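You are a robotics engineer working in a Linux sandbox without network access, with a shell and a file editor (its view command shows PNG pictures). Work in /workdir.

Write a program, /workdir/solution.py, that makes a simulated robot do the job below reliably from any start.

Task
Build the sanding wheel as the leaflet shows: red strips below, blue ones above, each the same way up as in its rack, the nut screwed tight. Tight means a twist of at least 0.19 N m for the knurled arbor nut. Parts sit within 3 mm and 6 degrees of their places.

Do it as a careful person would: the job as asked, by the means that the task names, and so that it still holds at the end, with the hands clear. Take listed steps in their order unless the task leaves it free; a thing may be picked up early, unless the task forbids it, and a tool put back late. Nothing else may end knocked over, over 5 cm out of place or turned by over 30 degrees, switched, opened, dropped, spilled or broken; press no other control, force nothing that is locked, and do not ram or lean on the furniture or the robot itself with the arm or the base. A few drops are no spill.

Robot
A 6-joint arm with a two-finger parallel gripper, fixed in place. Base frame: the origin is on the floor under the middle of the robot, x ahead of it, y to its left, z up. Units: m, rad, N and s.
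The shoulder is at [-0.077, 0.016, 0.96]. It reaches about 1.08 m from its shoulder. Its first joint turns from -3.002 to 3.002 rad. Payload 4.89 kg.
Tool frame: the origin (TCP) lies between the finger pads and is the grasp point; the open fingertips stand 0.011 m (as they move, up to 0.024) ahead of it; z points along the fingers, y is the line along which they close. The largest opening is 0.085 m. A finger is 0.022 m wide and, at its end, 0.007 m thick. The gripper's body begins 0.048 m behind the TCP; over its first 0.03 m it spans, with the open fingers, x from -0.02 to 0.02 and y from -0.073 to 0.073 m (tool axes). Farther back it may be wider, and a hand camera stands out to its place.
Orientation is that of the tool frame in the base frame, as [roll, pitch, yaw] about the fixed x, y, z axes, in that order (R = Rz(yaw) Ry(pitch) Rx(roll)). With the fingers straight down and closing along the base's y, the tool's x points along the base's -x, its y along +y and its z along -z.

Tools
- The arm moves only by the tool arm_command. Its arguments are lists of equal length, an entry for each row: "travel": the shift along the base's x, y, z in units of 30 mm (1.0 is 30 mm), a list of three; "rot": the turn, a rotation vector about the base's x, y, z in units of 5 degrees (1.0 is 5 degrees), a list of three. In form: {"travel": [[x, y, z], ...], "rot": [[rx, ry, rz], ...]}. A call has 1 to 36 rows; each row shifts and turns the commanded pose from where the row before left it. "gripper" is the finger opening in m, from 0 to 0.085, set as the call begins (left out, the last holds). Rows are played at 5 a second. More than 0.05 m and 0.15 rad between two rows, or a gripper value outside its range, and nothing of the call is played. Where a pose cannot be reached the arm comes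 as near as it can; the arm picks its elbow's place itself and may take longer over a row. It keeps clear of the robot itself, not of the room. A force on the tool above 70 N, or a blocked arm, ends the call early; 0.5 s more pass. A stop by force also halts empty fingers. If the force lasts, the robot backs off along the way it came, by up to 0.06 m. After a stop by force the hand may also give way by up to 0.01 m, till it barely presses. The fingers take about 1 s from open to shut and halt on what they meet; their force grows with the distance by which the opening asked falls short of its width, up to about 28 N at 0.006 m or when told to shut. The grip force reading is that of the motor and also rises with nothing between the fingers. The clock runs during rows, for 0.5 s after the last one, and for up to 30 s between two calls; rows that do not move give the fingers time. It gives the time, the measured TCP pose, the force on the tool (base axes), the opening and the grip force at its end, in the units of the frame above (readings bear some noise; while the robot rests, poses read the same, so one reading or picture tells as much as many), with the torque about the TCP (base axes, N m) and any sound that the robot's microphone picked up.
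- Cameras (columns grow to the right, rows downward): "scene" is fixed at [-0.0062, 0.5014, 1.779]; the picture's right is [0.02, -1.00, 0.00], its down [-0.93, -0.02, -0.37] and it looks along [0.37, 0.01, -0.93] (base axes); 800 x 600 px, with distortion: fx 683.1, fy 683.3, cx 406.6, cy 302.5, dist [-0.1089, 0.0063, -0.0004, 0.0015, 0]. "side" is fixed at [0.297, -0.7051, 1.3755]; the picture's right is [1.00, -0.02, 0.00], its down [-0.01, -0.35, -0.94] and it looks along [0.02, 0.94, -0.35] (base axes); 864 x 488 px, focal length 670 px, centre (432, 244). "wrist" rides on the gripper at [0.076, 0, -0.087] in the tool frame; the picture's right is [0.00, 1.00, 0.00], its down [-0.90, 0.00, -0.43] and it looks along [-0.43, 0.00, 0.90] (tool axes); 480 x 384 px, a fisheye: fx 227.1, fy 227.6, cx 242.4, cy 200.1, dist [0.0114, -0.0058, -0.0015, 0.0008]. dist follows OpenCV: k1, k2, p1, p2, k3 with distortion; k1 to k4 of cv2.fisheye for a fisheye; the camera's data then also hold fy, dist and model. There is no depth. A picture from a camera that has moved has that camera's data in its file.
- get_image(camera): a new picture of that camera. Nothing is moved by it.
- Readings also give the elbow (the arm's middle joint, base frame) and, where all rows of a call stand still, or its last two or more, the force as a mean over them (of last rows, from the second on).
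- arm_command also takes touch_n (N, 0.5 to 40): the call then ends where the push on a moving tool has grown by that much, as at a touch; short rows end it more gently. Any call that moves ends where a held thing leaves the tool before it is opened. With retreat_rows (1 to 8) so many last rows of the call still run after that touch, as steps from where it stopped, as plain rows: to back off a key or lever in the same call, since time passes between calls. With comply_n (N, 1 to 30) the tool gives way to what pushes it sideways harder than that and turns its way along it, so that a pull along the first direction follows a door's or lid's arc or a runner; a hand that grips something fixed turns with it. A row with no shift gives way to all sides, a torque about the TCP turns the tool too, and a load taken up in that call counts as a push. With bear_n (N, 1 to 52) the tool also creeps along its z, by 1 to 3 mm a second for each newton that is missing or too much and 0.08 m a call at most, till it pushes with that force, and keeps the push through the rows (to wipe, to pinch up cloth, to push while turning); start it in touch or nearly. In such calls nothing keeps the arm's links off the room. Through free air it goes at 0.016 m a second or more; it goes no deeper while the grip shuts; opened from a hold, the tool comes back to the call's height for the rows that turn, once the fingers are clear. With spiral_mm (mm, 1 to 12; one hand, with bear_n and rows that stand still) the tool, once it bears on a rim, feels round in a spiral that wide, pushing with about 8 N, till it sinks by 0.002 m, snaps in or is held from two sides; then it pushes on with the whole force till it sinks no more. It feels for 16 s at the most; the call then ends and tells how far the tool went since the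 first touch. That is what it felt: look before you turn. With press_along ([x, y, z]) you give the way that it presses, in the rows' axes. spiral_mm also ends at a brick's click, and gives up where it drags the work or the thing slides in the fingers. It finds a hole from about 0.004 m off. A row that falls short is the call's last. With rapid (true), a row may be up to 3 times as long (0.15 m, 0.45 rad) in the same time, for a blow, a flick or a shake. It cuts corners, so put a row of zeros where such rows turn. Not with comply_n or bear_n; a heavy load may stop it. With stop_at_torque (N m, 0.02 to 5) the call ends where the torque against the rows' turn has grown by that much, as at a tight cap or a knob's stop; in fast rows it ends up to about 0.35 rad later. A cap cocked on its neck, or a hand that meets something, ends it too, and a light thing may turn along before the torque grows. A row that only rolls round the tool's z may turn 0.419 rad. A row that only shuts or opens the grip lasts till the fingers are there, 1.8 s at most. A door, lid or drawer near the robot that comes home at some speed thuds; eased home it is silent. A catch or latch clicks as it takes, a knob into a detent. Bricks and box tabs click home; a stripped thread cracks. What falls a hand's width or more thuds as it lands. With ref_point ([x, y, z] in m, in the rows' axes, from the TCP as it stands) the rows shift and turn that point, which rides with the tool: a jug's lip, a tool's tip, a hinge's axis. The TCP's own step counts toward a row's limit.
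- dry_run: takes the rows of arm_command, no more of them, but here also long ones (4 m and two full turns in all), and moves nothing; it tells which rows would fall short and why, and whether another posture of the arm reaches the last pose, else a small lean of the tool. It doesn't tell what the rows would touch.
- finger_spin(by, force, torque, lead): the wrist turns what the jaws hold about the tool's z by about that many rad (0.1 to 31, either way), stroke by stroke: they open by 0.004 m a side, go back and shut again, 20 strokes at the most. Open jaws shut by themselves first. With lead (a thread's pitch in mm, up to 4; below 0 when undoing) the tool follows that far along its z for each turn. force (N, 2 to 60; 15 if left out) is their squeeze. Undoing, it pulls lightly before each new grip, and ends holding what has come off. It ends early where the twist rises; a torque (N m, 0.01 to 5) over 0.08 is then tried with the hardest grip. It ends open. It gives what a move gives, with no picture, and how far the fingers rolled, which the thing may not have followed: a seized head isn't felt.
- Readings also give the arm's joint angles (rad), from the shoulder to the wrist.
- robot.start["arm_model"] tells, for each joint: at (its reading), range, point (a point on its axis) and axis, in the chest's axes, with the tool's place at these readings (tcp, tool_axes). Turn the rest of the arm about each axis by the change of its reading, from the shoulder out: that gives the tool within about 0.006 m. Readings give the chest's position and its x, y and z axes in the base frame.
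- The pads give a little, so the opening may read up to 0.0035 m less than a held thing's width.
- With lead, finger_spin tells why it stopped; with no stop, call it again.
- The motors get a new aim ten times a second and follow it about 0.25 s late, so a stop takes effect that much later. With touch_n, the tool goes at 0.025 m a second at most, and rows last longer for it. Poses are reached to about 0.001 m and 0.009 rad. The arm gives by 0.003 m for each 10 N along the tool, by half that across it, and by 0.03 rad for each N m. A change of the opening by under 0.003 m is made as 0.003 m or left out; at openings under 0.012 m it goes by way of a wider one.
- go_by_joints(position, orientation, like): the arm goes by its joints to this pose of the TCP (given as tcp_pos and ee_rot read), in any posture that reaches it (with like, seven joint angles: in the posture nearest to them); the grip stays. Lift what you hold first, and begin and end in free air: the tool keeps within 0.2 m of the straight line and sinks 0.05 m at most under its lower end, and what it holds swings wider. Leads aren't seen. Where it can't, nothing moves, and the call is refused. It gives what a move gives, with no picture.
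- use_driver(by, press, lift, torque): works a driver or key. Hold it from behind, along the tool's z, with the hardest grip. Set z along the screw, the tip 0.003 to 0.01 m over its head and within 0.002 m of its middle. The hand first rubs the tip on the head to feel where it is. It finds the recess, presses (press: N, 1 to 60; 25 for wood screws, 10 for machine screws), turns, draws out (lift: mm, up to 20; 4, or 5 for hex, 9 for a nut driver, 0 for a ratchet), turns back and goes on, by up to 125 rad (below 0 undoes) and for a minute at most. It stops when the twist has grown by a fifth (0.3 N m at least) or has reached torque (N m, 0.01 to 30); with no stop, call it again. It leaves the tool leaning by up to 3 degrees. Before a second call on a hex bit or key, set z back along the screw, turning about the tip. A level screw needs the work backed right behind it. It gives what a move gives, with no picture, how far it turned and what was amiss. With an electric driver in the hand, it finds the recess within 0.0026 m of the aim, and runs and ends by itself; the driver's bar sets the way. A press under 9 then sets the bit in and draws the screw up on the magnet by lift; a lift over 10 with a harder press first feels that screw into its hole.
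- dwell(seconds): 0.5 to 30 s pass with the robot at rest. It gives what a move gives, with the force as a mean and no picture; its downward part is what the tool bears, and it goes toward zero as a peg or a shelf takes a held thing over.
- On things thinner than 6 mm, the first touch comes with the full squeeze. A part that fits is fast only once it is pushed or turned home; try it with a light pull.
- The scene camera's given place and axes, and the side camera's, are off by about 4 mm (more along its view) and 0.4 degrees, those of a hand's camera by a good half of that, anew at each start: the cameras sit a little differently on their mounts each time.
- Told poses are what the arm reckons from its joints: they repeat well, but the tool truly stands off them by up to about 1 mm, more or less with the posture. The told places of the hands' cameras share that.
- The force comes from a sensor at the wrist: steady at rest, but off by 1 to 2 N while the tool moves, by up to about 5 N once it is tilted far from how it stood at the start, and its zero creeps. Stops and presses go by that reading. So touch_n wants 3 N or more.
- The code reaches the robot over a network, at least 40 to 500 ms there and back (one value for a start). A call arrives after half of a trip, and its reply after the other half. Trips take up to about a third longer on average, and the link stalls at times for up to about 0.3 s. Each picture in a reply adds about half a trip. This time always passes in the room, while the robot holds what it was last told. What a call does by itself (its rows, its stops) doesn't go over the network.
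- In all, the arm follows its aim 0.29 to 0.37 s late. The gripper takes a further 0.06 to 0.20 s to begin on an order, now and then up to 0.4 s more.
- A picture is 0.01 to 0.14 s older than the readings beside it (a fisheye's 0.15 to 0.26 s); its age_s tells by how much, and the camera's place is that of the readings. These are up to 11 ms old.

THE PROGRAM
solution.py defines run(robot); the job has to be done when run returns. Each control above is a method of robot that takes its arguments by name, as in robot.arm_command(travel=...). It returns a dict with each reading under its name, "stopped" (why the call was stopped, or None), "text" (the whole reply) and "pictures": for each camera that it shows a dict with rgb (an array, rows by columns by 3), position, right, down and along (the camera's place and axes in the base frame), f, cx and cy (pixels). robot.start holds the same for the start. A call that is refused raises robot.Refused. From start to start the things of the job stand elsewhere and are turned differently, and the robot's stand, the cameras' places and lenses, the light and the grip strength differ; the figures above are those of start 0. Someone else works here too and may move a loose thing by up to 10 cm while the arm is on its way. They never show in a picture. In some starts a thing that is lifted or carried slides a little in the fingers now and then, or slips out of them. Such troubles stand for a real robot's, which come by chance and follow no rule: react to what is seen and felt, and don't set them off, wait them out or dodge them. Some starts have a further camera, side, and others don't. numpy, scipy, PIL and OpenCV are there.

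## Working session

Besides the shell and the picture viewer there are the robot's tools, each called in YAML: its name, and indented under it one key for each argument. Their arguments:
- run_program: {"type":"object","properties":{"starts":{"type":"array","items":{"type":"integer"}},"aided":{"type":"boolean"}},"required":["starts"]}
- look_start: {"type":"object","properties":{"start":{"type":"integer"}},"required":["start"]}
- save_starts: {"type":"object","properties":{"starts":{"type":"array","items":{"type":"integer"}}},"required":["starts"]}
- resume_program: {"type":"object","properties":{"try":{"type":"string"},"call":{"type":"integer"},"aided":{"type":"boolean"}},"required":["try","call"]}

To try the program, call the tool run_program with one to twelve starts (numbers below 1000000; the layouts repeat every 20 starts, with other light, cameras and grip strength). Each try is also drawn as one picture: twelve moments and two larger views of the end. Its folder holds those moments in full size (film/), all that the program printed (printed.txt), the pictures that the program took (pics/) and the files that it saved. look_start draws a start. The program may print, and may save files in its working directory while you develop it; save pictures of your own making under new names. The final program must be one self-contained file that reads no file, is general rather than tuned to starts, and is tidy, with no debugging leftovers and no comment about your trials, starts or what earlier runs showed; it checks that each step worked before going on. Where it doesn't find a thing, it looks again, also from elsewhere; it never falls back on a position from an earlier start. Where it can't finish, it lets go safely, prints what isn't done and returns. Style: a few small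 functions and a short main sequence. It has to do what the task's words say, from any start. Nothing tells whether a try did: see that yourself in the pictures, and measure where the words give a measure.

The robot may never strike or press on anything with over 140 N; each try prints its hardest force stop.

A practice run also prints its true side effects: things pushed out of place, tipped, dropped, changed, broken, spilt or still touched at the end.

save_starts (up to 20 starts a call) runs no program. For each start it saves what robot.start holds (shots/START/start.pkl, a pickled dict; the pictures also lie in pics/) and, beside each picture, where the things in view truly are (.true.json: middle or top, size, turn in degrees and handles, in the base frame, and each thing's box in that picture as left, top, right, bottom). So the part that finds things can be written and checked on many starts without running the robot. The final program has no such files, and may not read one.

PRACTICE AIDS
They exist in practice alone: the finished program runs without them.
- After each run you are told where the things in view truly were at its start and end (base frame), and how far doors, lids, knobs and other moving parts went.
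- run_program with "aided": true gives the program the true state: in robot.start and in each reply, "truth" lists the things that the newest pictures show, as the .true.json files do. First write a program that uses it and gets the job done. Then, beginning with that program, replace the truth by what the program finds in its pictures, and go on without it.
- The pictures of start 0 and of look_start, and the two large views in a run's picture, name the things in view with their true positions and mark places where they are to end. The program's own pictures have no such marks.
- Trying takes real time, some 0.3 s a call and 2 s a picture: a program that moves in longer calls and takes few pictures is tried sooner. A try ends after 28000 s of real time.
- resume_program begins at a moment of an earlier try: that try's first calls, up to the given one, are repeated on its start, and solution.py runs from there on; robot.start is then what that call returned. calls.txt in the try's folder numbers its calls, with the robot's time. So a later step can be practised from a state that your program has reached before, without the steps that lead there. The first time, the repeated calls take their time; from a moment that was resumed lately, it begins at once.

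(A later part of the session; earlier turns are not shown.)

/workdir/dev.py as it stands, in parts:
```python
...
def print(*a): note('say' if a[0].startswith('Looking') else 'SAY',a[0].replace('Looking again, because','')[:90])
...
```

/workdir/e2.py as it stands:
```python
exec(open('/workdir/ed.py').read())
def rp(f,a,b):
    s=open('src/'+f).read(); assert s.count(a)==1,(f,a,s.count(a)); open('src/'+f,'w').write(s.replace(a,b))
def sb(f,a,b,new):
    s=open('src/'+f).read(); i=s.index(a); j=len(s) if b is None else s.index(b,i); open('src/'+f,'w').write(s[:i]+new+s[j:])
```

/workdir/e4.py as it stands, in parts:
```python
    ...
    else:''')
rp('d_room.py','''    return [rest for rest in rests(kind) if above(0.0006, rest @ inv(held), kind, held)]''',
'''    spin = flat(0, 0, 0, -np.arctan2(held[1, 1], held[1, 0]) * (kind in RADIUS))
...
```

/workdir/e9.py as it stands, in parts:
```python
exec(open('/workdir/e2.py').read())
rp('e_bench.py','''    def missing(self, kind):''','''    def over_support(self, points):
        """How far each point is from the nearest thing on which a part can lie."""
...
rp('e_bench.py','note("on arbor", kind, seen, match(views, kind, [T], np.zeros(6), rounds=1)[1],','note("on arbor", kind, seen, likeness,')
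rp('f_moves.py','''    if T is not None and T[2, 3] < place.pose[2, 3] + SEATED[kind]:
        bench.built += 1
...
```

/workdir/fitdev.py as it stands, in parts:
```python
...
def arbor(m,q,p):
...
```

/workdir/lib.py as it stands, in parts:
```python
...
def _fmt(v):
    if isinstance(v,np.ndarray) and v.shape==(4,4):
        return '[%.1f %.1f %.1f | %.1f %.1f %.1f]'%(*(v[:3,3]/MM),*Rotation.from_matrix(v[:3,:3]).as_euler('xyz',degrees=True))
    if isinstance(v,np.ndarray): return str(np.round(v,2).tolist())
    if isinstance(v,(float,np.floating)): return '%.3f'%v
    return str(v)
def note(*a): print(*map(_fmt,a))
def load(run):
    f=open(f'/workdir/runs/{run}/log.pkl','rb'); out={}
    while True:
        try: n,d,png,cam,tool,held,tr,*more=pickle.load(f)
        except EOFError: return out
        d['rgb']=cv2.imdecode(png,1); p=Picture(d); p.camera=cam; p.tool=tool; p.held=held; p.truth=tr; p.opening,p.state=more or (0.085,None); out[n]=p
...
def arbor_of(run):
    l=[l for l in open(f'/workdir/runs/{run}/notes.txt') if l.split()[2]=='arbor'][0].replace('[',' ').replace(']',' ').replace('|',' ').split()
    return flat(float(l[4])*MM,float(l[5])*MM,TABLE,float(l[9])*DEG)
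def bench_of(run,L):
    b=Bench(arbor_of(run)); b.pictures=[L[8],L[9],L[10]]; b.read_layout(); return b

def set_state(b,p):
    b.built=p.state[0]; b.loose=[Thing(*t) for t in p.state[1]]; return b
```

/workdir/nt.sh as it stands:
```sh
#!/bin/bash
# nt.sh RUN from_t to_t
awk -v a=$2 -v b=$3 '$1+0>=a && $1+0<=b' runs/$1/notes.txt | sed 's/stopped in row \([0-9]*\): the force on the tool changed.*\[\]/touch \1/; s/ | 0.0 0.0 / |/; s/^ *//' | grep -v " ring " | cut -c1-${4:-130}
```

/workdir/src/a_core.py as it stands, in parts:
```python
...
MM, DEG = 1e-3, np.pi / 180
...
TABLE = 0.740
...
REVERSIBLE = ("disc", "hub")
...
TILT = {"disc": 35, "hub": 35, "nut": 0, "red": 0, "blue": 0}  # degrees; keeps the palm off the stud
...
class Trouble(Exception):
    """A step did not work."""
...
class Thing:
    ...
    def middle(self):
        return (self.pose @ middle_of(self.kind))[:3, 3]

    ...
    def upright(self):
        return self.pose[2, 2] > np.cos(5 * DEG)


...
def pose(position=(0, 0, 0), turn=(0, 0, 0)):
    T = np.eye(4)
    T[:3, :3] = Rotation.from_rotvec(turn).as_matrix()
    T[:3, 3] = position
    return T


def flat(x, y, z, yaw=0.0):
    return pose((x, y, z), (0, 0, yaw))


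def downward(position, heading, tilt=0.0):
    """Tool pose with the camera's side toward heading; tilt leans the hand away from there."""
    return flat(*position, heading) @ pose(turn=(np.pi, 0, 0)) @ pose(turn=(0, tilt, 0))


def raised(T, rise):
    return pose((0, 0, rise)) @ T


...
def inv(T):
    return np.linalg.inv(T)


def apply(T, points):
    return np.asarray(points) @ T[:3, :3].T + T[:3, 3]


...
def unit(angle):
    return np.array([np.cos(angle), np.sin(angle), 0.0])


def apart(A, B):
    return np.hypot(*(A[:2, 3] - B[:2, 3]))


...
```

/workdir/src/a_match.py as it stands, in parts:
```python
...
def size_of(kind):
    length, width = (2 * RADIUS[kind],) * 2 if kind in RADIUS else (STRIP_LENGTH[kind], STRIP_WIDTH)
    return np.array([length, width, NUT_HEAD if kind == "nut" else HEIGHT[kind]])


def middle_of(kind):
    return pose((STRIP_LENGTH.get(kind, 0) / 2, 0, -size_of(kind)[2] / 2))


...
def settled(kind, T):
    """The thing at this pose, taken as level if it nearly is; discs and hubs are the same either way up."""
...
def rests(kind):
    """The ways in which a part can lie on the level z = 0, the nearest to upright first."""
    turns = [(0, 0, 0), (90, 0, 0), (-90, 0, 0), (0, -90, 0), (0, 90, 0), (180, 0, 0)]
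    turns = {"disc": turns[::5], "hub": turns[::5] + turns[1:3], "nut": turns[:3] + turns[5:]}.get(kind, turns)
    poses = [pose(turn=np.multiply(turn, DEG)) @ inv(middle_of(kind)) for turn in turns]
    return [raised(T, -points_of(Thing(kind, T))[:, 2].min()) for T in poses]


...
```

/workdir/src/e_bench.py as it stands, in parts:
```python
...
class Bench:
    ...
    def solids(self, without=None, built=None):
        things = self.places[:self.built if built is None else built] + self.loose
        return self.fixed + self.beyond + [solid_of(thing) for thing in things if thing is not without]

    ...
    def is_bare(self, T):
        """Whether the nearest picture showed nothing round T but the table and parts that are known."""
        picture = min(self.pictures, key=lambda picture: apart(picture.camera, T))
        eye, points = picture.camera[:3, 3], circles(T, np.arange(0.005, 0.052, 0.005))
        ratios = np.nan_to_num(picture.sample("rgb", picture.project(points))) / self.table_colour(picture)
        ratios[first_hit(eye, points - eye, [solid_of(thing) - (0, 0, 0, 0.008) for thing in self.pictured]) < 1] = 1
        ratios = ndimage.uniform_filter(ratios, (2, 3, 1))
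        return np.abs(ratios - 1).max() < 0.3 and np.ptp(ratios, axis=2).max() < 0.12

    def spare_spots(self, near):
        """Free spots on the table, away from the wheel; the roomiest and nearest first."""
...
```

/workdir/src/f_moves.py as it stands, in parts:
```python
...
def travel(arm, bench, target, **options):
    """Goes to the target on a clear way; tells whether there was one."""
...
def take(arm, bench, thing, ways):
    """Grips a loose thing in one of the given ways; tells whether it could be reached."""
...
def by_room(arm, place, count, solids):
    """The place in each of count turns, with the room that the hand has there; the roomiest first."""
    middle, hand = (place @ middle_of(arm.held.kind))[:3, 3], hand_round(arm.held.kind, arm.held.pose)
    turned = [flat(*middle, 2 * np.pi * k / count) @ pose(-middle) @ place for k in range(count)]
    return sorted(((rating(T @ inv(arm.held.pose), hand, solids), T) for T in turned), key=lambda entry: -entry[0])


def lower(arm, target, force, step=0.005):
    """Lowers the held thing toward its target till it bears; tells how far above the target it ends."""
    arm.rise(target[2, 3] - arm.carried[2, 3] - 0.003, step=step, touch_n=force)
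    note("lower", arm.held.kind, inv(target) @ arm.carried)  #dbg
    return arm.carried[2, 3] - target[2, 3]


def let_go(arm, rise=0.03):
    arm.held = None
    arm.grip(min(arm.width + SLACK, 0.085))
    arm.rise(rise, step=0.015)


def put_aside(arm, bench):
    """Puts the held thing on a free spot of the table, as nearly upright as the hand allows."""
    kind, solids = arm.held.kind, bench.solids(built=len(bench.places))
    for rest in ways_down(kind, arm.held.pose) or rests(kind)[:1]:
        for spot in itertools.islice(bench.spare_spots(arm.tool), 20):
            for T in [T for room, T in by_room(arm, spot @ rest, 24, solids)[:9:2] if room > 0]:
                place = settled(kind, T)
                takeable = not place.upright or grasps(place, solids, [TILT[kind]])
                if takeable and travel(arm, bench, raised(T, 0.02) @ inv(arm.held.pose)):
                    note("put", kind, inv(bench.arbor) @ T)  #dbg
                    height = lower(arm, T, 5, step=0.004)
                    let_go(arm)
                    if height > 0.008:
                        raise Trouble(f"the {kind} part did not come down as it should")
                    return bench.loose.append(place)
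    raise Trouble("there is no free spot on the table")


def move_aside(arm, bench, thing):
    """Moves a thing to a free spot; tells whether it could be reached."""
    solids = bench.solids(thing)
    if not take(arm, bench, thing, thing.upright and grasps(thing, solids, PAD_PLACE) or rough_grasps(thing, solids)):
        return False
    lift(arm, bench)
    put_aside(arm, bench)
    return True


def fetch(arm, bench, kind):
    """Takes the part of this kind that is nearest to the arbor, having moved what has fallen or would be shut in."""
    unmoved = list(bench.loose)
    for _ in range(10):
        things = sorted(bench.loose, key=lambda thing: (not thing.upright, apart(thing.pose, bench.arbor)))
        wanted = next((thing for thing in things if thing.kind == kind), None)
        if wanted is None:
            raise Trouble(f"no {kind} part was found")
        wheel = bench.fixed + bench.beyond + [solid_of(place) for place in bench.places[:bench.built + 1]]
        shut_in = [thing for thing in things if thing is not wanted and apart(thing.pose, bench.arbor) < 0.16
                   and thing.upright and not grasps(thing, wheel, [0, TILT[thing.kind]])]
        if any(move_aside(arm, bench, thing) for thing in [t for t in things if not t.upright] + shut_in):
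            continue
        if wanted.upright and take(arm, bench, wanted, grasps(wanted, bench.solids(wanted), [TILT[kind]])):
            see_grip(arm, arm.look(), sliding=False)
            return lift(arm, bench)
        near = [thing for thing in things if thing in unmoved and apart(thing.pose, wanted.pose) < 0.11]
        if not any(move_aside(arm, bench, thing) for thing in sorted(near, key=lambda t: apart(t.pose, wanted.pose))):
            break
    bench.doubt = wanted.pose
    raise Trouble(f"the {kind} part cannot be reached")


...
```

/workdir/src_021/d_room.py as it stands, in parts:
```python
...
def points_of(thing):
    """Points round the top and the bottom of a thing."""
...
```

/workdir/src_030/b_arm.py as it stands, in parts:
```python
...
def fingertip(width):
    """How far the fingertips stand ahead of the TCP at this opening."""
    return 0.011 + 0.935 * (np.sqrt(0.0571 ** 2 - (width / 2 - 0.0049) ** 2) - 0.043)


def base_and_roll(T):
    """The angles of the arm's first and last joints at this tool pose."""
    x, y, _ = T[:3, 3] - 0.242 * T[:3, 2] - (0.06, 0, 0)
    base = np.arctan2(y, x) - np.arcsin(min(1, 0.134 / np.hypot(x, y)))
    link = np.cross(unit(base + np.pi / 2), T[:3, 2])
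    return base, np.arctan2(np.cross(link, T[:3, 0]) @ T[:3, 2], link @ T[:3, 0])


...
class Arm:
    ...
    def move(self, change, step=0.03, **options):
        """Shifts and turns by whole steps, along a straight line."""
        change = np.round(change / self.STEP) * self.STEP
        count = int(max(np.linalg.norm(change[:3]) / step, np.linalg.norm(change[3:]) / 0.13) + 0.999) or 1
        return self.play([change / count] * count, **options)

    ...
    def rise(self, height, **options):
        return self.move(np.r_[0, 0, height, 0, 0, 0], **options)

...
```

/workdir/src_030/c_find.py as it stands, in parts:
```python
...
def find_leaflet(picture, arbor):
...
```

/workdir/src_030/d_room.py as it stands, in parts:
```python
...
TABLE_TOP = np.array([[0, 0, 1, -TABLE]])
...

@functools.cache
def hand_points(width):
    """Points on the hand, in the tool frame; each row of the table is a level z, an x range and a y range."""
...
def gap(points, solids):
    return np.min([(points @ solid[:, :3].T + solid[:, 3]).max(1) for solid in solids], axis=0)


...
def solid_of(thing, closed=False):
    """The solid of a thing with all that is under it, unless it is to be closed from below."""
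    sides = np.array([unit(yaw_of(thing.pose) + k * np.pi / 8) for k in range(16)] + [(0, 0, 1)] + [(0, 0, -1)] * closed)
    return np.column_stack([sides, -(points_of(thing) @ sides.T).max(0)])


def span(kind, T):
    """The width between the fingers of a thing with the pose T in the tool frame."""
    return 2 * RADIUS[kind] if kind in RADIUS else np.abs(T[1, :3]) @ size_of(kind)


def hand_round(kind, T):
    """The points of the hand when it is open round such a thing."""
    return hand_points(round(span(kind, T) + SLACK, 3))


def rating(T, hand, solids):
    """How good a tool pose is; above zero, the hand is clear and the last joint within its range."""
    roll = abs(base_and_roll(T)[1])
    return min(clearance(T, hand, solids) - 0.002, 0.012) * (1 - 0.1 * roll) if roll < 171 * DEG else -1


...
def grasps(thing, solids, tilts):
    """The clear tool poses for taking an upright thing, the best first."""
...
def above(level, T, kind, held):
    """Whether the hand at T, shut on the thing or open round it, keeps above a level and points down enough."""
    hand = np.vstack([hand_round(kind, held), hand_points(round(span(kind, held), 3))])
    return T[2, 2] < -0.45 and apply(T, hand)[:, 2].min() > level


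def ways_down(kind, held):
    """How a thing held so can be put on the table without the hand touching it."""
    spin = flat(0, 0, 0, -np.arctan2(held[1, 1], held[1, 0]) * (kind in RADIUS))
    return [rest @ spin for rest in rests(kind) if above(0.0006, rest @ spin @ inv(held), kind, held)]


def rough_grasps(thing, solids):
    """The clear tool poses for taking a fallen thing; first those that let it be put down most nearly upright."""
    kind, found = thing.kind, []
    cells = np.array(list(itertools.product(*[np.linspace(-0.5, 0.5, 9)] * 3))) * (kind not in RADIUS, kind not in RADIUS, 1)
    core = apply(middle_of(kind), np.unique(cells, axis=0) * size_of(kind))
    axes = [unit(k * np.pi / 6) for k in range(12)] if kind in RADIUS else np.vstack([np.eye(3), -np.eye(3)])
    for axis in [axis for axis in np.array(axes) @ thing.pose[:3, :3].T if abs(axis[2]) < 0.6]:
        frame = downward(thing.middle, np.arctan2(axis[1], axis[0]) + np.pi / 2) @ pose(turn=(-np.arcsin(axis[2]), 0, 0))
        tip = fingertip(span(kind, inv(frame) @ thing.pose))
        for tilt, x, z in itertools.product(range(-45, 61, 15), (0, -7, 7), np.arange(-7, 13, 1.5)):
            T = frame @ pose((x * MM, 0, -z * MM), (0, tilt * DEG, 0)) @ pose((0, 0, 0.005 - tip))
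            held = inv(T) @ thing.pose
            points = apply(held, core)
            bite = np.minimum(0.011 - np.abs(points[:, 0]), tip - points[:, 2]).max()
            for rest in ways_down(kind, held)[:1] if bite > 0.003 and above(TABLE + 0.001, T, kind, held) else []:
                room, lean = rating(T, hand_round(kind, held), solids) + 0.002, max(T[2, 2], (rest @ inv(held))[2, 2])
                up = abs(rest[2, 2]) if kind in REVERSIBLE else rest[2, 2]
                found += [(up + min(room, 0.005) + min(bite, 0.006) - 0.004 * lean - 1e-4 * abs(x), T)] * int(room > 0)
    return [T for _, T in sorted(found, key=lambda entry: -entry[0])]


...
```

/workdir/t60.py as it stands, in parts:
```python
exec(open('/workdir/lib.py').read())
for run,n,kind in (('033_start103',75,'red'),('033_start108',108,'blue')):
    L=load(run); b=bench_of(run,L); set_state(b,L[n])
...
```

View /workdir/v/a.png

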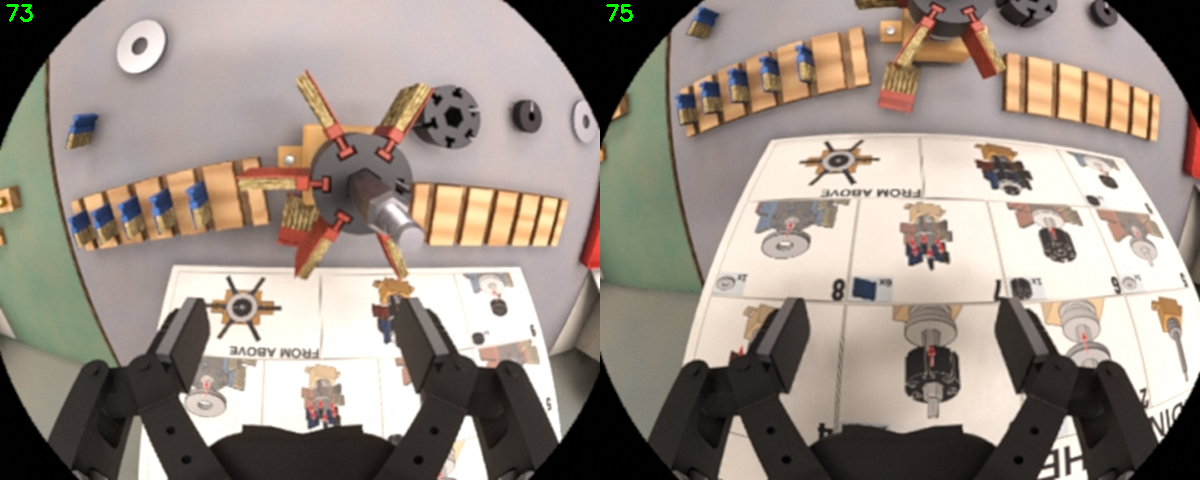

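```bash
cd /workdir; ./nt.sh 033_start108 808 817 | head -20; cat > t61.py <<'E'
exec(open('/workdir/lib.py').read())
run='033_start108'; L=load(run); b=bench_of(run,L); set_state(b,L[109])
th=[t for t in b.loose if not t.upright][0]; print(_fmt(inv(b.arbor)@th.pose))
W=rough_grasps(th,b.solids(th)); print(len(W))
for G in W[:9]:
    held=inv(G)@th.pose; print(_fmt(inv(b.arbor)@G),np.round(ways_down('blue',held)[0][2,:3],2),round(rating(G,hand_round('blue',held),b.solids(th)),4),np.degrees(base_and_roll(G)).round())
W=rough_grasps(th,[TABLE_TOP+(0,0,0,1)]); print('free',len(W))
for G in W[:6]:
    held=inv(G)@th.pose; print(_fmt(inv(b.arbor)@G),np.round(ways_down('blue',held)[0][2,:3],2),round(rating(G,hand_round('blue',held),b.solids(th)),4),np.degrees(base_and_roll(G)).round())
for kind in ('red','blue'):
  for r in rests(kind)[1:]:
    th=Thing(kind,b.arbor@flat(0.05,-0.15,0,1.3)@r); W=rough_grasps(th,[TABLE_TOP+(0,0,0,1)])
    ups=[round(float(ways_down(kind,inv(G)@th.pose)[0][2,2])) for G in W]
    print(kind,np.round(r[2,:3]),collections.Counter(ups),[ round(np.degrees(np.arccos(-G[2,2]))) for G in W[:4]])
E
python3 t61.py
```

```text
808 p108 put blue [58.7 -142.9 4.0 | -90.0 0.0 75.0]
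810 p108   reply touch 7 F [-0.6, -0.1, 0.5] w 0.035
810 p108 lower blue [-0.0 -0.7 0.9 | 0.1 0.2 0.4]
816 p108 take blue [58.7 -142.9 4.0 | -90.0 0.0 75.0] [80.0 -130.0 23.9 | 180.0 0.0 -105.0] 0.012
816 p109 refit blue 0.999 [-1.1 0.0 -0.5 | -0.0 0.2 -0.0]
[58.7 -143.0 4.0 | -90.0 0.0 75.0]
76
[80.0 -130.0 23.9 | 180.0 0.0 -105.0] [ 0. -1.  0.] 0.012 [32.  2.]
[80.0 -130.0 25.3 | 180.0 0.0 -15.0] [ 0. -1.  0.] 0.0102 [ 32. -88.]
[80.0 -130.0 25.3 | 180.0 0.0 165.0] [ 0. -1.  0.] 0.0101 [32. 92.]
[80.0 -130.0 25.4 | 180.0 0.0 -105.0] [ 0. -1.  0.] 0.012 [32.  2.]
[81.8 -123.3 23.9 | 180.0 0.0 -105.0] [ 0. -1.  0.] 0.012 [32.  2.]
[78.2 -136.8 23.9 | 180.0 0.0 -105.0] [ 0. -1.  0.] 0.012 [32.  2.]
[81.2 -125.6 26.3 | -180.0 -15.0 -105.0] [ 0. -1.  0.] 0.0083 [32.  2.]
[78.8 -134.5 26.3 | 180.0 15.0 -105.0] [ 0. -1.  0.] 0.0119 [32.  2.]
[84.5 -131.2 26.2 | 180.0 -15.0 165.0] [ 0. -1.  0.] 0.0102 [26. 85.]
free 100
[67.9 -126.8 26.1 | 180.0 45.0 165.0] [0. 0. 1.] -0.0104 [ 49. 116.]
[67.9 -126.8 26.1 | 180.0 -45.0 -15.0] [0. 0. 1.] -0.0115 [ 49. -64.]
[65.2 -126.1 22.4 | 180.0 -60.0 -15.0] [0. 0. 1.] -0.0049 [ 52. -51.]
[67.9 -126.8 27.6 | 180.0 -45.0 -15.0] [0. 0. 1.] -0.0102 [ 49. -64.]
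[67.9 -126.8 27.6 | 180.0 45.0 165.0] [0. 0. 1.] -0.0092 [ 49. 116.]
[71.4 -127.7 27.4 | 180.0 30.0 165.0] [0. 0. 1.] -0.0069 [ 44. 106.]
red [0. 1. 0.] Counter({0: 88, 1: 9}) [45, 45, 60, 45]
red [ 0. -1.  0.] Counter({0: 88, 1: 9}) [45, 45, 60, 45]
red [1. 0. 0.] Counter({0: 952, 1: 56}) [45, 45, 45, 45]
red [-1.  0.  0.] Counter({0: 952, 1: 56}) [45, 45, 45, 45]
red [ 0.  0. -1.] Counter({-1: 765, 0: 171}) [45, 45, 45, 45]
blue [0. 1. 0.] Counter({0: 88, 1: 9}) [45, 45, 60, 45]
blue [ 0. -1.  0.] Counter({0: 88, 1: 9}) [45, 45, 60, 45]
blue [1. 0. 0.] Counter({0: 918, 1: 54}) [45, 45, 45, 45]
blue [-1.  0.  0.] Counter({0: 922, 1: 50}) [45, 45, 45, 45]
blue [ 0.  0. -1.] Counter({-1: 802, 0: 134}) [45, 45, 45, 45]
```

```bash
cd /workdir; cat > t62.py <<'E'
exec(open('/workdir/lib.py').read())
run='033_start103'; L=load(run); b=bench_of(run,L); set_state(b,L[75]); kind='red'
T=np.eye(4); T[:3,:3]=Rotation.from_euler('xyz',[90,0,-149.4],degrees=True).as_matrix(); T[:3,3]=(.5595,.5126,.744); th=Thing(kind,T)
def search(thing,solids,xs,rolls):
    found=[]
    cells = np.array(list(itertools.product(*[np.linspace(-0.5, 0.5, 9)] * 3)))
    core = apply(middle_of(kind), cells * size_of(kind))
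    for axis in [a for a in np.vstack([np.eye(3), -np.eye(3)]) @ thing.pose[:3, :3].T if abs(a[2]) < 0.6]:
      for roll in rolls:
        frame = downward(thing.middle, np.arctan2(axis[1], axis[0]) + np.pi / 2) @ pose(turn=(-np.arcsin(axis[2])+roll*DEG, 0, 0))
        tip = fingertip(span(kind, inv(frame) @ thing.pose))
        for tilt, x, z in itertools.product(range(-45, 46, 5), xs, np.arange(-1, 8, 1.5)):
            T = frame @ pose((x * MM, 0, -z * MM), (0, tilt * DEG, 0)) @ pose((0, 0, 0.005 - tip))
            held = inv(T) @ thing.pose; points = apply(held, core)
            bite = np.minimum(0.011 - np.abs(points[:, 0]), tip - points[:, 2]).max()
            if bite>0.003 and above(TABLE + 0.001, T, kind, held):
                found.append((round(1e3*float(rating(T, hand_round(kind, held), solids) + 0.002),1),roll,tilt,x,z,T))
    return sorted(found,key=lambda e:-e[0])
closed=b.fixed+b.beyond+[solid_of(p,True) for p in b.places[:b.built]]+[solid_of(t) for t in b.loose]
for name,S in (('open',b.solids()),('closed',closed)):
    F=search(th,S,range(-28,29,7),(0,))
    print(name,[f[:5] for f in F[:4]])
    G=F[0][5]; H=apply(G,hand_round(kind,inv(G)@th.pose))
    for i,s in enumerate(S):
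        g=gap(H,[s])
        if g.min()<0.004: print('  solid',i,round(g.min()*1e3,1),(apply(inv(G),H[g.argmin()])/MM).round(),(apply(inv(b.arbor),H[g.argmin()])/MM).round())
E
python3 t62.py; for r in runs/03[023]_*; do grep -H "not in the fingers" $r/notes.txt; done | sed 's/runs.//; s/.notes.txt//; s/ say  the / /; s/ part is.*//' | tr '\n' ';' | tr -s ' '
```

```text
open [(-2.0, 0, -15, 21, np.float64(5.0)), (-2.0, 0, 15, -21, np.float64(5.0)), (-2.6, 0, -25, 14, np.float64(6.5)), (-2.7, 0, 25, -14, np.float64(6.5))]
  solid 0 3.1 [-11.  38.  18.] [35. 20. 10.]
  solid 1 1.3 [ 0. 42. 12.] [46. 13. 13.]
  solid 15 -2.7 [ 12.  53. -12.] [61. -1. 33.]
  solid 17 1.9 [-47.   0. -81.] [ 35.  59. 115.]
closed [(-1.9, 0, -15, 21, np.float64(5.0)), (-1.9, 0, 15, -21, np.float64(5.0)), (-2.4, 0, 5, -21, np.float64(3.5)), (-2.4, 0, 5, -21, np.float64(5.0))]
  solid 0 3.1 [-11.  38.  18.] [35. 20. 10.]
  solid 1 1.3 [ 0. 42. 12.] [46. 13. 13.]
  solid 15 -2.6 [-16.  56. -60.] [46. -1. 86.]
  solid 17 1.9 [-47.   0. -81.] [ 35.  59. 115.]
030_start55: 445 p56 hub;030_start55: 510 p65 blue;030_start58: 324 p51 red;030_start58: 979 p139 blue;030_start73: 103 p16 hub;030_start73: 292 p41 red;032_start118: 420 p65 hub;033_start101: 394 p52 disc;033_start101: 605 p82 blue;033_start103: 321 p44 red;033_start105: 103 p16 hub;033_start107: 387 p39 red;033_start108: 708 p94 blue;033_start110: 91 p13 disc;033_start110: 466 p68 blue;033_start111: 432 p56 red;
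```

```bash
cd /workdir; cp -r src src_033; python3 - <<'E'
exec(open('/workdir/e2.py').read())
rp('d_room.py','''def rough_grasps(thing, solids):''','''def uprightness(kind, T):
    return abs(T[2, 2]) if kind in REVERSIBLE else T[2, 2]


def rough_grasps(thing, solids):''')
rp('d_room.py','''                up = abs(rest[2, 2]) if kind in REVERSIBLE else rest[2, 2]
                found += [(up + min(room, 0.005) + min(bite, 0.006) - 0.004 * lean - 1e-4 * abs(x), T)] * int(room > 0)
    return [T for _, T in sorted(found, key=lambda entry: -entry[0])]
''','''                ease = min(room, 0.005) + min(bite, 0.006) - 0.004 * lean - 1e-4 * abs(x)
                found += [(uprightness(kind, rest) + ease, T)] * int(room > 0)
    return [T for _, T in sorted(found, key=lambda entry: -entry[0])]


def is_handy(thing, solids):
    """Whether a thing can be taken for the wheel or, if it has fallen, be turned nearer to upright."""
    kind = thing.kind
    if thing.upright:
        return bool(grasps(thing, solids, [TILT[kind]]))
    rests_after = [ways_down(kind, inv(T) @ thing.pose)[0] for T in rough_grasps(thing, grown(solids, 0.004))[:1]]
    return any(uprightness(kind, rest) > uprightness(kind, thing.pose) + 0.5 for rest in rests_after)


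def drags(thing, solids, kerbs):
    """Ways (tool pose, shift) to draw a thing, by the shut fingers on top of it, to where it can be gripped."""
    points, hand = points_of(thing), hand_points(0)
    spots = np.unique(np.round(0.4 * thing.middle + 0.6 * points, 3)[:, :2], axis=0)
    presses = [downward((*spot, points[:, 2].max()), heading * DEG, tilt * DEG) @ pose((0, 0, -fingertip(0)))
               for tilt in (0, -15, 15, -30, 30) for spot in spots for heading in range(0, 360, 20)]
    presses = [T for T in presses if rating(T, hand, solids) > 0.001]
    for length, way in itertools.product((0.02, 0.04, 0.06, 0.09), range(0, 360, 20)):
        shifts = [share * length * unit(way * DEG) for share in (0.3, 0.65, 1)]
        if min(gap(points + shift, kerbs).min() for shift in shifts) > min(gap(points, kerbs).min(), 0) - 0.003:
            clear = (T for T in presses if all(rating(pose(shift) @ T, hand, solids) > 0 for shift in shifts))
            if rough_grasps(Thing(thing.kind, pose(shifts[-1]) @ thing.pose), grown(solids, 0.004)):
                yield from ((T, shifts[-1]) for T in itertools.islice(clear, 3))
''')
rp('d_room.py','''@functools.cache
def hand_points''','''def grown(solids, margin):
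    return [solid - (0, 0, 0, margin) for solid in solids]


@functools.cache
def hand_points''')
rp('e_bench.py','[solid_of(thing) - (0, 0, 0, 0.008) for thing in self.pictured]','grown(map(solid_of, self.pictured), 0.008)')
sb('f_moves.py','def put_aside','def move_aside','''def put_aside(arm, bench):
    """Puts the held thing on a free spot of the table, as nearly upright as the hand allows."""
    kind, solids = arm.held.kind, bench.solids(built=len(bench.places))
    spots = list(itertools.islice(bench.spare_spots(arm.tool), 20))
    for rest, choosy, spot in itertools.product(ways_down(kind, arm.held.pose) or rests(kind)[:1], (True, False), spots):
        for T in [T for room, T in by_room(arm, spot @ rest, 24, solids)[:12:2] if room > 0]:
            place = settled(kind, T)
            if (not choosy or is_handy(place, solids)) and travel(arm, bench, raised(T, 0.02) @ inv(arm.held.pose)):
                note("put", kind, inv(bench.arbor) @ T, choosy)  #dbg
                height = lower(arm, T, 5, step=0.004)
                let_go(arm)
                if height > 0.008:
                    raise Trouble(f"the {kind} part did not come down as it should")
                return bench.loose.append(place)
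    raise Trouble("there is no free spot on the table")


def drag_out(arm, bench, thing):
    """Draws a thing that is shut in along the table; tells whether there was a way."""
    for press, shift in drags(thing, bench.solids(thing), bench.solids(thing, built=0)):
        if travel(arm, bench, raised(press, 0.02), gripper=0):
            note("drag", inv(bench.arbor) @ press, bench.arbor[:3, :3].T @ shift / MM)  #dbg
            arm.rise(-0.026, step=0.003, touch_n=4)
            arm.move(np.r_[shift, 0, 0, 0], step=0.003, bear_n=5, press_along=[0, 0, -1])
            note("dragged", inv(bench.arbor) @ arm.tool)  #dbg
            arm.rise(0.03, step=0.01)
            return True
    return False


''')
rp('f_moves.py','''    bench.doubt = wanted.pose
    raise Trouble(f"the {kind} part cannot be reached")
''','''    bench.doubt = wanted.pose
    raise Trouble(f"the {kind} part " + ("had to be drawn out" if drag_out(arm, bench, wanted) else "cannot be reached"))
''')
E
cat > t63.py <<'E'
exec(open('/workdir/lib.py').read())
run='033_start103'; L=load(run); b=bench_of(run,L); set_state(b,L[75]); kind='red'
T=np.eye(4); T[:3,:3]=Rotation.from_euler('xyz',[90,0,-149.4],degrees=True).as_matrix(); T[:3,3]=(.5595,.5126,.744); th=Thing(kind,T)
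t0=time.time()
for P,s in itertools.islice(drags(th,b.solids(th),b.solids(th,built=0)),7): print(_fmt(inv(b.arbor)@P),(b.arbor[:3,:3].T@s/MM).round(),round(time.time()-t0,1))
print(time.time()-t0)
E
python3 t63.py; cat mkres.py; grep -n "" runs/033_start103/calls.txt | awk -F'[: ]+' '$0~/32[0-9]\./' | head -8 | cut -c1-150
```

```text
6.73420524597168
# usage: mkres.py RUN n  -> solution.py that goes on from the state at picture n of RUN
import sys,base64
exec(open('/workdir/lib.py').read())
run_=sys.argv[1]; L=load(run_); p=L[int(sys.argv[2])]; C=camera_pose(p.data); b=set_state(bench_of(run_,L),p)
S=dict(mount=inv(p.tool)@C,correction=inv(C)@p.camera,arbor=b.arbor,places=[(t.kind,t.pose) for t in b.places],built=b.built,loose=p.state[1],fixed=b.fixed,beyond=b.beyond,table=b.table,held=p.held)
def plain(v):
    if isinstance(v,np.ndarray): return ('A',v.tolist())
    if isinstance(v,(list,tuple)): return [plain(x) for x in v]
    return v
head=f'''
_S={ {k:plain(v) for k,v in S.items()} }
def _un(v): return np.array(v[1]) if isinstance(v,tuple) else [_un(x) for x in v] if isinstance(v,list) else v
def run(robot):
    S={{k:_un(v) for k,v in _S.items()}}
    arm=Arm.__new__(Arm); arm.robot,arm.reply=robot,robot.start
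    arm.bias=np.zeros(3); arm.mount,arm.correction,arm.held=S['mount'],S['correction'],S['held'] and Thing(*S['held'])
    b=Bench(S['arbor']); b.places=[Thing(*t) for t in S['places']]; b.loose=[Thing(*t) for t in S['loose']]
    b.built,b.fixed,b.beyond,b.table=S['built'],S['fixed'],S['beyond'],S['table']
    try:
        arm.play([],rest=1); build(arm,b); inspect(arm,b); print('The wheel is built')
    except Trouble as t: print('Not done '+str(t))
    stand_clear(arm,b)
'''
src=''.join(open(f).read() for f in sorted(glob.glob('/workdir/src/[a-z]_*.py')))
open('solution.py','w').write(src+open('dev.py').read()+head)
196:196 321.2 s arm_command
197:197 323.2 s arm_command
198:198 323.2 s dry_run
199:199 324.8 s arm_command
200:200 327.1 s arm_command
201:201 327.2 s get_image
202:202 327.4 s dry_run
203:203 328.3 s arm_command
```

```bash
cd /workdir; cat >> t63.py <<'E'
solids=b.solids(th); kerbs=b.solids(th,built=0); points,hand=points_of(th),hand_points(0)
spots = np.unique(np.round(0.4 * th.middle + 0.6 * points, 3)[:, :2], axis=0)
R=sorted(((round(1e3*float(rating(downward((*spot, points[:, 2].max()), h * DEG, tilt * DEG) @ pose((0, 0, -fingertip(0))),hand,solids)),1),tilt,h,(apply(inv(b.arbor),[*spot,0])[:2]/MM).round().tolist()) for tilt in (0, -15, 15, -30, 30) for spot in spots for h in range(0, 360, 20)),reverse=True)
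print(sum(r[0]>1 for r in R),R[:5])
print('kerb now',gap(points,kerbs).min(), [(i,round(1e3*gap(points,[s]).min())) for i,s in enumerate(kerbs) if gap(points,[s]).min()<0.03])
for length in (0.02,0.04,0.06,0.09):
    out=[]
    for way in range(0,360,20):
        sh=length*unit(way*DEG); g=min(gap(points+s*sh,kerbs).min() for s in (.3,.65,1))
        if g>-0.012: out.append((way+45,round(g*1e3),len(rough_grasps(Thing(kind,pose(sh)@th.pose),grown(solids,0.002)))))
    print(length,out)
E
python3 t63.py
```

```text
6.171829462051392
0 [(0.8, 15, 180, [49.0, 72.0]), (-0.7, -30, 320, [46.0, 62.0]), (-0.8, 30, 140, [46.0, 62.0]), (-0.9, -15, 320, [49.0, 72.0]), (-1.0, 15, 140, [49.0, 72.0])]
kerb now 0.007605636201293509 [(0, 8), (1, 19), (2, 18), (6, 9), (7, 17)]
0.02 [(45, -1, 0), (65, -1, 0), (85, -3, 0), (105, -3, 0), (125, 0, 0), (145, 5, 0), (165, 2, 0), (185, -3, 0), (205, -4, 0), (225, -7, 0), (245, -11, 0), (285, -12, 0), (305, -8, 0), (325, -6, 0), (345, -8, 0), (365, -5, 0), (385, -4, 0)]
0.04 [(45, -10, 0), (145, -6, 0), (165, 2, 0), (185, -4, 0)]
0.06 [(165, 1, 0), (185, -6, 0), (285, -10, 0)]
0.09 [(165, -7, 0), (185, -9, 0)]
```

```bash
cd /workdir; python3 - <<'E'
exec(open('/workdir/e2.py').read())
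sb('d_room.py','def drags','def routes','''def drags(thing, centre, solids, kerbs):
    """Ways (tool pose, shift) to draw a thing away from a centre by the shut fingers on top of it, the farthest first."""
    points, hand = points_of(thing), hand_points(0)
    spots = sorted(0.25 * thing.middle + 0.75 * points, key=lambda spot: -np.hypot(*(spot - centre)[:2]))[:8:2]
    leans = [np.zeros(3)] + [lean * DEG * unit(way * DEG) for lean in (14, 26) for way in range(0, 360, 30)]
    presses = [pose((*spot[:2], points[:, 2].max()), lean) @ downward((0, 0, fingertip(0)), heading * DEG)
               for lean in leans for spot in spots for heading in range(0, 360, 20)]
    presses = [T for T in presses if rating(T, hand, solids) > 0.001]
    shifts = [length * unit(way * DEG) for length in (0.02, 0.04, 0.07, 0.1, 0.13) for way in range(0, 360, 10)]
    for shift in sorted(shifts, key=lambda shift: -np.hypot(*(thing.middle + shift - centre)[:2])):
        steps = np.linspace(0, 1, 8)[1:, None] * shift
        if min(gap(points + step, kerbs).min() for step in steps) > min(gap(points, kerbs).min(), 0) - 0.004:
            clear = (T for T in presses if all(rating(pose(step) @ T, hand, solids) > 0 for step in steps[::-1]))
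            yield from ((T, shift) for T in itertools.islice(clear, 3))


''')
rp('f_moves.py','drags(thing, bench.solids(thing),','drags(thing, bench.arbor[:3, 3], bench.solids(thing),')
E
cat > t63.py <<'E'
exec(open('/workdir/lib.py').read())
run='033_start103'; L=load(run); b=bench_of(run,L); set_state(b,L[75]); kind='red'
T=np.eye(4); T[:3,:3]=Rotation.from_euler('xyz',[90,0,-149.4],degrees=True).as_matrix(); T[:3,3]=(.5595,.5126,.744); th=Thing(kind,T)
for k in range(4):
    t0=time.time(); r=next(drags(th,b.arbor[:3,3],b.solids(),b.solids(built=0)),None)
    if r is None: print('none'); break
    P,s=r; th=Thing(kind,pose(s)@th.pose); n=len(rough_grasps(th,b.solids()))
    print(_fmt(inv(b.arbor)@P),(b.arbor[:3,:3].T@s/MM).round(),round(time.time()-t0,1),(apply(inv(b.arbor),th.middle)/MM).round(),n)
    if n: break
# Monte Carlo
rng=np.random.default_rng(1); b.built=8; b.loose=[t for t in b.loose if apart(t.pose,b.arbor)>0.15]; res=[]
while len(res)<36:
    kind=('red','blue')[rng.integers(2)]; x,y=rng.uniform(-.12,.12),rng.uniform(-.08,.1)
    th=Thing(kind,b.arbor@flat(x,y,0,rng.uniform(0,7))@rests(kind)[1])
    if gap(points_of(th),b.solids(built=0)).min()<0 or gap(th.middle[None],b.solids(built=0))[0]<0.012: continue
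    k=0
    while k<3 and not rough_grasps(th,b.solids()):
        r=next(drags(th,b.arbor[:3,3],b.solids(),b.solids(built=0)),None)
        if r is None: k=9; break
        th=Thing(kind,pose(r[1])@th.pose); k+=1
    res.append((round(x*1e3),round(y*1e3),k))
print(sorted(res,key=lambda r:(r[2],r[1])))
E
timeout 560 python3 t63.py
```

```text
none
[(-54, -79, 0), (-25, -79, 0), (97, -77, 0), (21, -76, 0), (12, -75, 0), (63, -75, 0), (34, -72, 0), (-114, -68, 0), (-115, -65, 0), (-19, -65, 0), (-51, -62, 0), (-19, -61, 0), (-115, -59, 0), (29, -59, 0), (-17, -58, 0), (108, -54, 0), (108, -52, 0), (39, -51, 0), (-104, -50, 0), (-109, -49, 0), (114, -49, 0), (73, -46, 0), (56, -46, 0), (-107, -42, 0), (-71, -33, 0), (120, -33, 0), (-71, -29, 0), (-71, -16, 0), (-119, -14, 0), (0, -73, 1), (81, -29, 1), (30, 60, 3), (44, 62, 3), (33, 65, 3), (21, 71, 3), (-4, 81, 9)]
```

```bash
cd /workdir; python3 - <<'E'
exec(open('/workdir/e2.py').read())
rp('d_room.py','''        if min(gap(points + step, kerbs).min() for step in steps) > min(gap(points, kerbs).min(), 0) - 0.004:
''','''        if gap(thing.middle + steps, kerbs).min() > min(gap(thing.middle[None], kerbs)[0] - 0.002, 0.016):
''')
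rp('d_room.py','''rating(T, hand, solids) > 0.001]''','''rating(T, hand, solids) > 0]''')
rp('d_room.py','''    spots = sorted(0.25 * thing.middle + 0.75 * points, key=lambda spot: -np.hypot(*(spot - centre)[:2]))[:8:2]
''','''    spots = sorted(0.25 * thing.middle + 0.75 * points, key=lambda spot: -np.hypot(*(spot - centre)[:2]))[:10:2]
''')
rp('d_room.py','for heading in range(0, 360, 20)]','for heading in range(0, 360, 10)]')
E
sed -i 's/while len(res)<36/while len(res)<14/; s/rng.uniform(-.08,.1)/rng.uniform(.03,.1)/' t63.py; timeout 570 python3 t63.py
```

```text
[62.5 71.8 29.6 | -175.2 -25.6 153.9] [-2. 20.  0.] 14.2 [33. 79.  4.] 0
[53.1 83.8 31.3 | 167.8 -6.9 -104.3] [70.  6.  0.] 13.5 [103.  86.   4.] 0
[117.2 88.4 32.0 | -180.0 0.0 -95.0] [70.  6.  0.] 13.1 [173.  92.   4.] 0
[187.0 94.5 32.0 | 180.0 0.0 -85.0] [70.  6.  0.] 13.3 [243.  98.   4.] 0
[(-30, 59, 0), (-46, 58, 3), (10, 58, 3), (-32, 61, 3), (14, 65, 3), (-1, 67, 3), (42, 70, 3), (36, 71, 3), (7, 73, 3), (-27, 73, 3), (-15, 74, 3), (30, 79, 3), (-30, 52, 9), (-46, 66, 9)]
```

```bash
cd /workdir; python3 - <<'E'
exec(open('/workdir/e2.py').read())
sb('d_room.py','def drags','def routes','''def drags(thing, centre, solids, kerbs):
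    """Ways (tool pose, shift) to draw a thing away from a centre by the shut fingers on top of it, the best first."""
    def freedom(point):
        return min(np.hypot(*(point - centre)[:2]), 0.16) + 3 * min(gap(point[None], kerbs)[0], 0.026)

    points, hand = points_of(thing), hand_points(0)
    solids = [solid for solid in solids if gap(thing.middle[None], [solid])[0] < 0.3]
    spots = sorted(0.25 * thing.middle + 0.75 * points, key=lambda spot: -np.hypot(*(spot - centre)[:2]))[:10:2]
    leans = [np.zeros(3)] + [lean * DEG * unit(way * DEG) for lean in (14, 26) for way in range(0, 360, 30)]
    presses = [pose((*spot[:2], points[:, 2].max()), lean) @ downward((0, 0, fingertip(0)), heading * DEG)
               for lean in leans for spot in spots for heading in range(0, 360, 15)]
    presses = [T for T in presses if rating(T, hand, solids) > 0][:100]
    shifts = [length * unit(way * DEG) for length in (0.02, 0.04, 0.07, 0.1) for way in range(0, 360, 10)]
    for shift in sorted(shifts, key=lambda shift: -freedom(thing.middle + shift)):
        steps = np.linspace(0, 1, 8)[1:, None] * shift
        if gap(thing.middle + steps, kerbs).min() > min(gap(thing.middle[None], kerbs)[0] - 0.002, 0.016):
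            clear = (T for T in presses if all(rating(pose(step) @ T, hand, solids) > 0 for step in steps[::-1]))
            yield from ((T, shift) for T in itertools.islice(clear, 3))


''')
rp('d_room.py','(0, -7, 7), np.arange(-7, 13, 1.5))','range(-21, 22, 7), np.arange(-7, 13, 1.5))')
E
timeout 570 python3 t63.py
```

```text
[62.5 71.8 29.6 | -172.8 -25.1 148.4] [-2. 20.  0.] 7.9 [33. 79.  4.] 0
[53.1 83.8 31.3 | 167.8 -6.9 -104.3] [70.  6.  0.] 8.4 [103.  86.   4.] 0
[117.2 88.4 32.0 | 180.0 0.0 -90.0] [40.  3.  0.] 8.3 [143.  89.   4.] 0
[157.1 91.9 32.0 | 180.0 0.0 -90.0] [20.  2.  0.] 8.0 [163.  91.   4.] 0
[(-30, 59, 0), (-46, 58, 3), (-32, 61, 3), (14, 65, 3), (42, 70, 3), (36, 71, 3), (7, 73, 3), (-27, 73, 3), (30, 79, 3), (-30, 52, 9), (10, 58, 9), (-46, 66, 9), (-1, 67, 9), (-15, 74, 9)]
```

```bash
cd /workdir; cat > t64.py <<'E'
exec(open('/workdir/lib.py').read())
import sys
note=lambda *a:None
def best(thing,solids,xs,tilts,yaws,rolls):
    kind=thing.kind; cells = np.array(list(itertools.product(*[np.linspace(-0.5, 0.5, 9)] * 3)))
    core = apply(middle_of(kind), cells * size_of(kind)); top=-99
    for axis in [a for a in np.vstack([np.eye(3), -np.eye(3)]) @ thing.pose[:3, :3].T if abs(a[2]) < 0.6]:
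      for yaw,roll,tilt,x in itertools.product(yaws,rolls,tilts,xs):
        frame = downward(thing.middle, np.arctan2(axis[1], axis[0]) + np.pi / 2+yaw*DEG) @ pose(turn=(-np.arcsin(axis[2])+roll*DEG, 0, 0))
        tip = fingertip(span(kind, inv(frame) @ thing.pose))
        for z in (3.5,5,6.5,8):
            T = frame @ pose((x * MM, 0, -z * MM), (0, tilt * DEG, 0)) @ pose((0, 0, 0.005 - tip))
            held = inv(T) @ thing.pose; points = apply(held, core)
            bite = np.minimum(0.011 - np.abs(points[:, 0]), tip - points[:, 2]).max()
            if bite>0.003 and above(TABLE + 0.001, T, kind, held):
                top=max(top,1e3*float(rating(T, hand_round(kind, held), solids) + 0.002))
                if top>1: return 1
                break
    return round(top)
rng=np.random.default_rng(int(sys.argv[1]))
for run in sys.argv[2:]:
    L=load(run); b=bench_of(run,L); b.loose=[]; R=[]
    lf=(inv(b.arbor)@find_leaflet(L[8],b.arbor))[1,3]
    while len(R)<8:
        kind=('red','blue')[len(R)%2]; x,y=rng.uniform(-.09,.09),rng.uniform(.03,min(lf,.12)); b.built=7 if kind=='red' else 14
        th=Thing(kind,b.arbor@flat(x,y,0,rng.uniform(0,7))@rests(kind)[1])
        if gap(points_of(th),b.solids(built=0)).min()<0 or gap(th.middle[None],b.solids(built=0))[0]<0.012: continue
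        S=[s for s in b.solids() if gap(th.middle[None],[s])[0]<0.3]
        r=[best(th,S,(0,-7,7),range(-45,46,15),(0,),(0,))]
        if r[-1]<1: r.append(best(th,S,range(-21,22,7),range(-30,31,10),(0,),(0,)))
        if r[-1]<1: r.append(best(th,S,range(-21,22,7),range(-30,31,10),(-12,12,-24,24),(0,)))
        R.append((kind[0],round(x*1e3),round(y*1e3),r))
    print(run,round(lf*1e3),R,flush=True)
E
(timeout 570 python3 t64.py 1 033_start103 033_start101 033_start105 033_start110 > /tmp/a.txt & timeout 570 python3 t64.py 2 033_start102 033_start107 033_start108 033_start111 > /tmp/b.txt; wait); cat /tmp/a.txt /tmp/b.txt
```

```text
033_start103 107 [('r', 2, 69, [-3, -3, -3]), ('b', 41, 80, [-4, -3, 1]), ('r', -28, 72, [-3, 0, -2]), ('b', -14, 81, [-6, -5, -2]), ('r', -24, 65, [-1, -1, -2]), ('b', 34, 69, [0, -1, -1]), ('r', 48, 71, [-3, -3, -1]), ('b', -34, 61, [-6, -3, -2])]
033_start101 107 [('r', -21, 69, [-5, -2, -3]), ('b', -10, 59, [-10, -7, -3]), ('r', 7, 65, [-3, -2, -2]), ('b', 27, 77, [-3, -3, -2]), ('r', 24, 77, [-5, -4, -2]), ('b', 0, 63, [-3, -3, -2]), ('r', 4, 67, [-3, -2, -2]), ('b', 22, 68, [-3, -2, -2])]
033_start105 111 [('r', 24, 61, [-1, 1]), ('b', -53, 58, [-2, -2, 1]), ('r', -4, 82, [-2, -2, -1]), ('b', 57, 68, [0, 1]), ('r', 33, 65, [-2, 1]), ('b', -43, 62, [-4, -3, -1]), ('r', 10, 76, [-2, 0, 0]), ('b', 39, 75, [-2, -1, 1])]
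033_start110 121 [('r', -41, 86, [1]), ('b', 6, 63, [-10, -5, -2]), ('r', -53, 81, [1]), ('b', 53, 91, [0, 0, 1]), ('r', -23, 59, [-5, 1]), ('b', -32, 92, [-2, -2, 0]), ('r', -3, 72, [-2, -1, 1]), ('b', -65, 68, [-2, -2, 1])]
033_start102 107 [('r', 3, 76, [-8, -5, -2]), ('b', -29, 70, [-3, 0, -2]), ('r', 22, 69, [-3, -2, -2]), ('b', 34, 73, [-3, -3, -3]), ('r', 20, 52, [-3, -1, -2]), ('b', -21, 64, [-2, -2, -2]), ('r', 32, 68, [-3, -3, -2]), ('b', -39, 68, [-1, 0, -2])]
033_start107 121 [('r', -46, 72, [1]), ('b', -56, 73, [1]), ('r', 54, 85, [-1, 1]), ('b', 85, 61, [1]), ('r', 42, 54, [-2, 1]), ('b', -62, 69, [1]), ('r', -46, 84, [1]), ('b', -48, 36, [-2, 1])]
033_start108 111 [('r', -46, 73, [-1, -1, 0]), ('b', 58, 67, [1]), ('r', 61, 58, [1]), ('b', -13, 66, [-6, -3, -2]), ('r', -28, 70, [-4, -1, -1]), ('b', -22, 62, [-7, -3, -2]), ('r', -34, 67, [-3, -1, 0]), ('b', 9, 81, [-6, -5, -2])]
033_start111 106 [('r', -28, 58, [-5, -1, 0]), ('b', -80, 66, [-1, -1, 1]), ('r', 48, 81, [-1, 0, 0]), ('b', -81, 72, [1]), ('r', 39, 65, [0, 1]), ('b', 35, 66, [1]), ('r', 21, 79, [0, 0, -2]), ('b', -53, 47, [-5, -2, -2])]
```

```bash
cd /workdir; cat > t65.py <<'E'
exec(open('/workdir/lib.py').read())
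import os,re
for run in sorted(r for r in os.listdir('runs') if r[:3] in ('022','023','024','025','030','032','033') and os.path.exists(f'runs/{r}/notes.txt')):
    lines=open(f'runs/{run}/notes.txt').read().splitlines(); step=None; take=None; L=None
    for i,l in enumerate(lines):
        if ' STEP ' in l: step=l.split()[3]
        if ' take ' in l: take=l
        if 'not in the fingers' in l and take and take.split()[3] in ('red','blue'):
            if L is None: L=load(run); A=arbor_of(run)
            n=int(l.split()[1][1:]); kind=take.split()[3]; name='long' if kind=='red' else 'short'
            out={tuple((apply(inv(A),t['centre'])/MM).round().astype(int).tolist()) for k in range(n+1,n+8) if k in L for t in L[k].truth or [] if name in t['name'] and 'centre' in t and abs(t['centre'][2]-0.763)>0.0015 and t['centre'][2]<0.81}
            print(run,kind,'step',step,'dt',int(l.split()[0])-int(take.split()[0]),'from',take.split()[4:6],sorted(out)[:2])
E
python3 t65.py
```

```text
022_start1 blue step 10 dt 12 from ['[113.1', '34.5'] [(180, -49, 17)]
024_start1 red step 4 dt 11 from ['[-159.0', '20.2'] []
024_start1 blue step 15 dt 14 from ['[264.9', '27.9'] []
025_start11 red step 7 dt 12 from ['[-270.9', '-35.3'] [(-88, -17, 19)]
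025_start15 red step 6 dt 10 from ['[-253.0', '7.5'] []
025_start15 blue step 13 dt 10 from ['[205.0', '20.2'] []
025_start15 blue step 13 dt 14 from ['[243.0', '20.5'] [(226, -11, 12)]
025_start16 red step 3 dt 13 from ['[93.5', '-134.1'] [(-31, -140, 4)]
030_start55 blue step 10 dt 11 from ['[129.0', '21.5'] [(161, -69, 17)]
030_start58 red step 6 dt 12 from ['[-263.3', '-45.8'] [(-101, -114, 4)]
030_start58 blue step 10 dt 10 from ['[129.0', '21.5'] [(106, 93, 4), (220, -71, 17)]
030_start73 red step 4 dt 12 from ['[-167.0', '14.2'] [(-115, 48, 32)]
033_start101 blue step 13 dt 9 from ['[189.0', '31.2'] []
033_start103 red step 6 dt 11 from ['[-241.0', '21.5'] [(36, 59, 4)]
033_start107 red step 5 dt 12 from ['[-235.0', '11.8'] []
033_start108 blue step 14 dt 12 from ['[243.0', '-28.0'] [(148, -20, 19)]
033_start110 blue step 10 dt 10 from ['[131.0', '46.0'] [(133, -10, 17), (140, -48, 17)]
033_start111 red step 7 dt 10 from ['[-270.9', '-35.3'] [(-156, -75, 4)]
```

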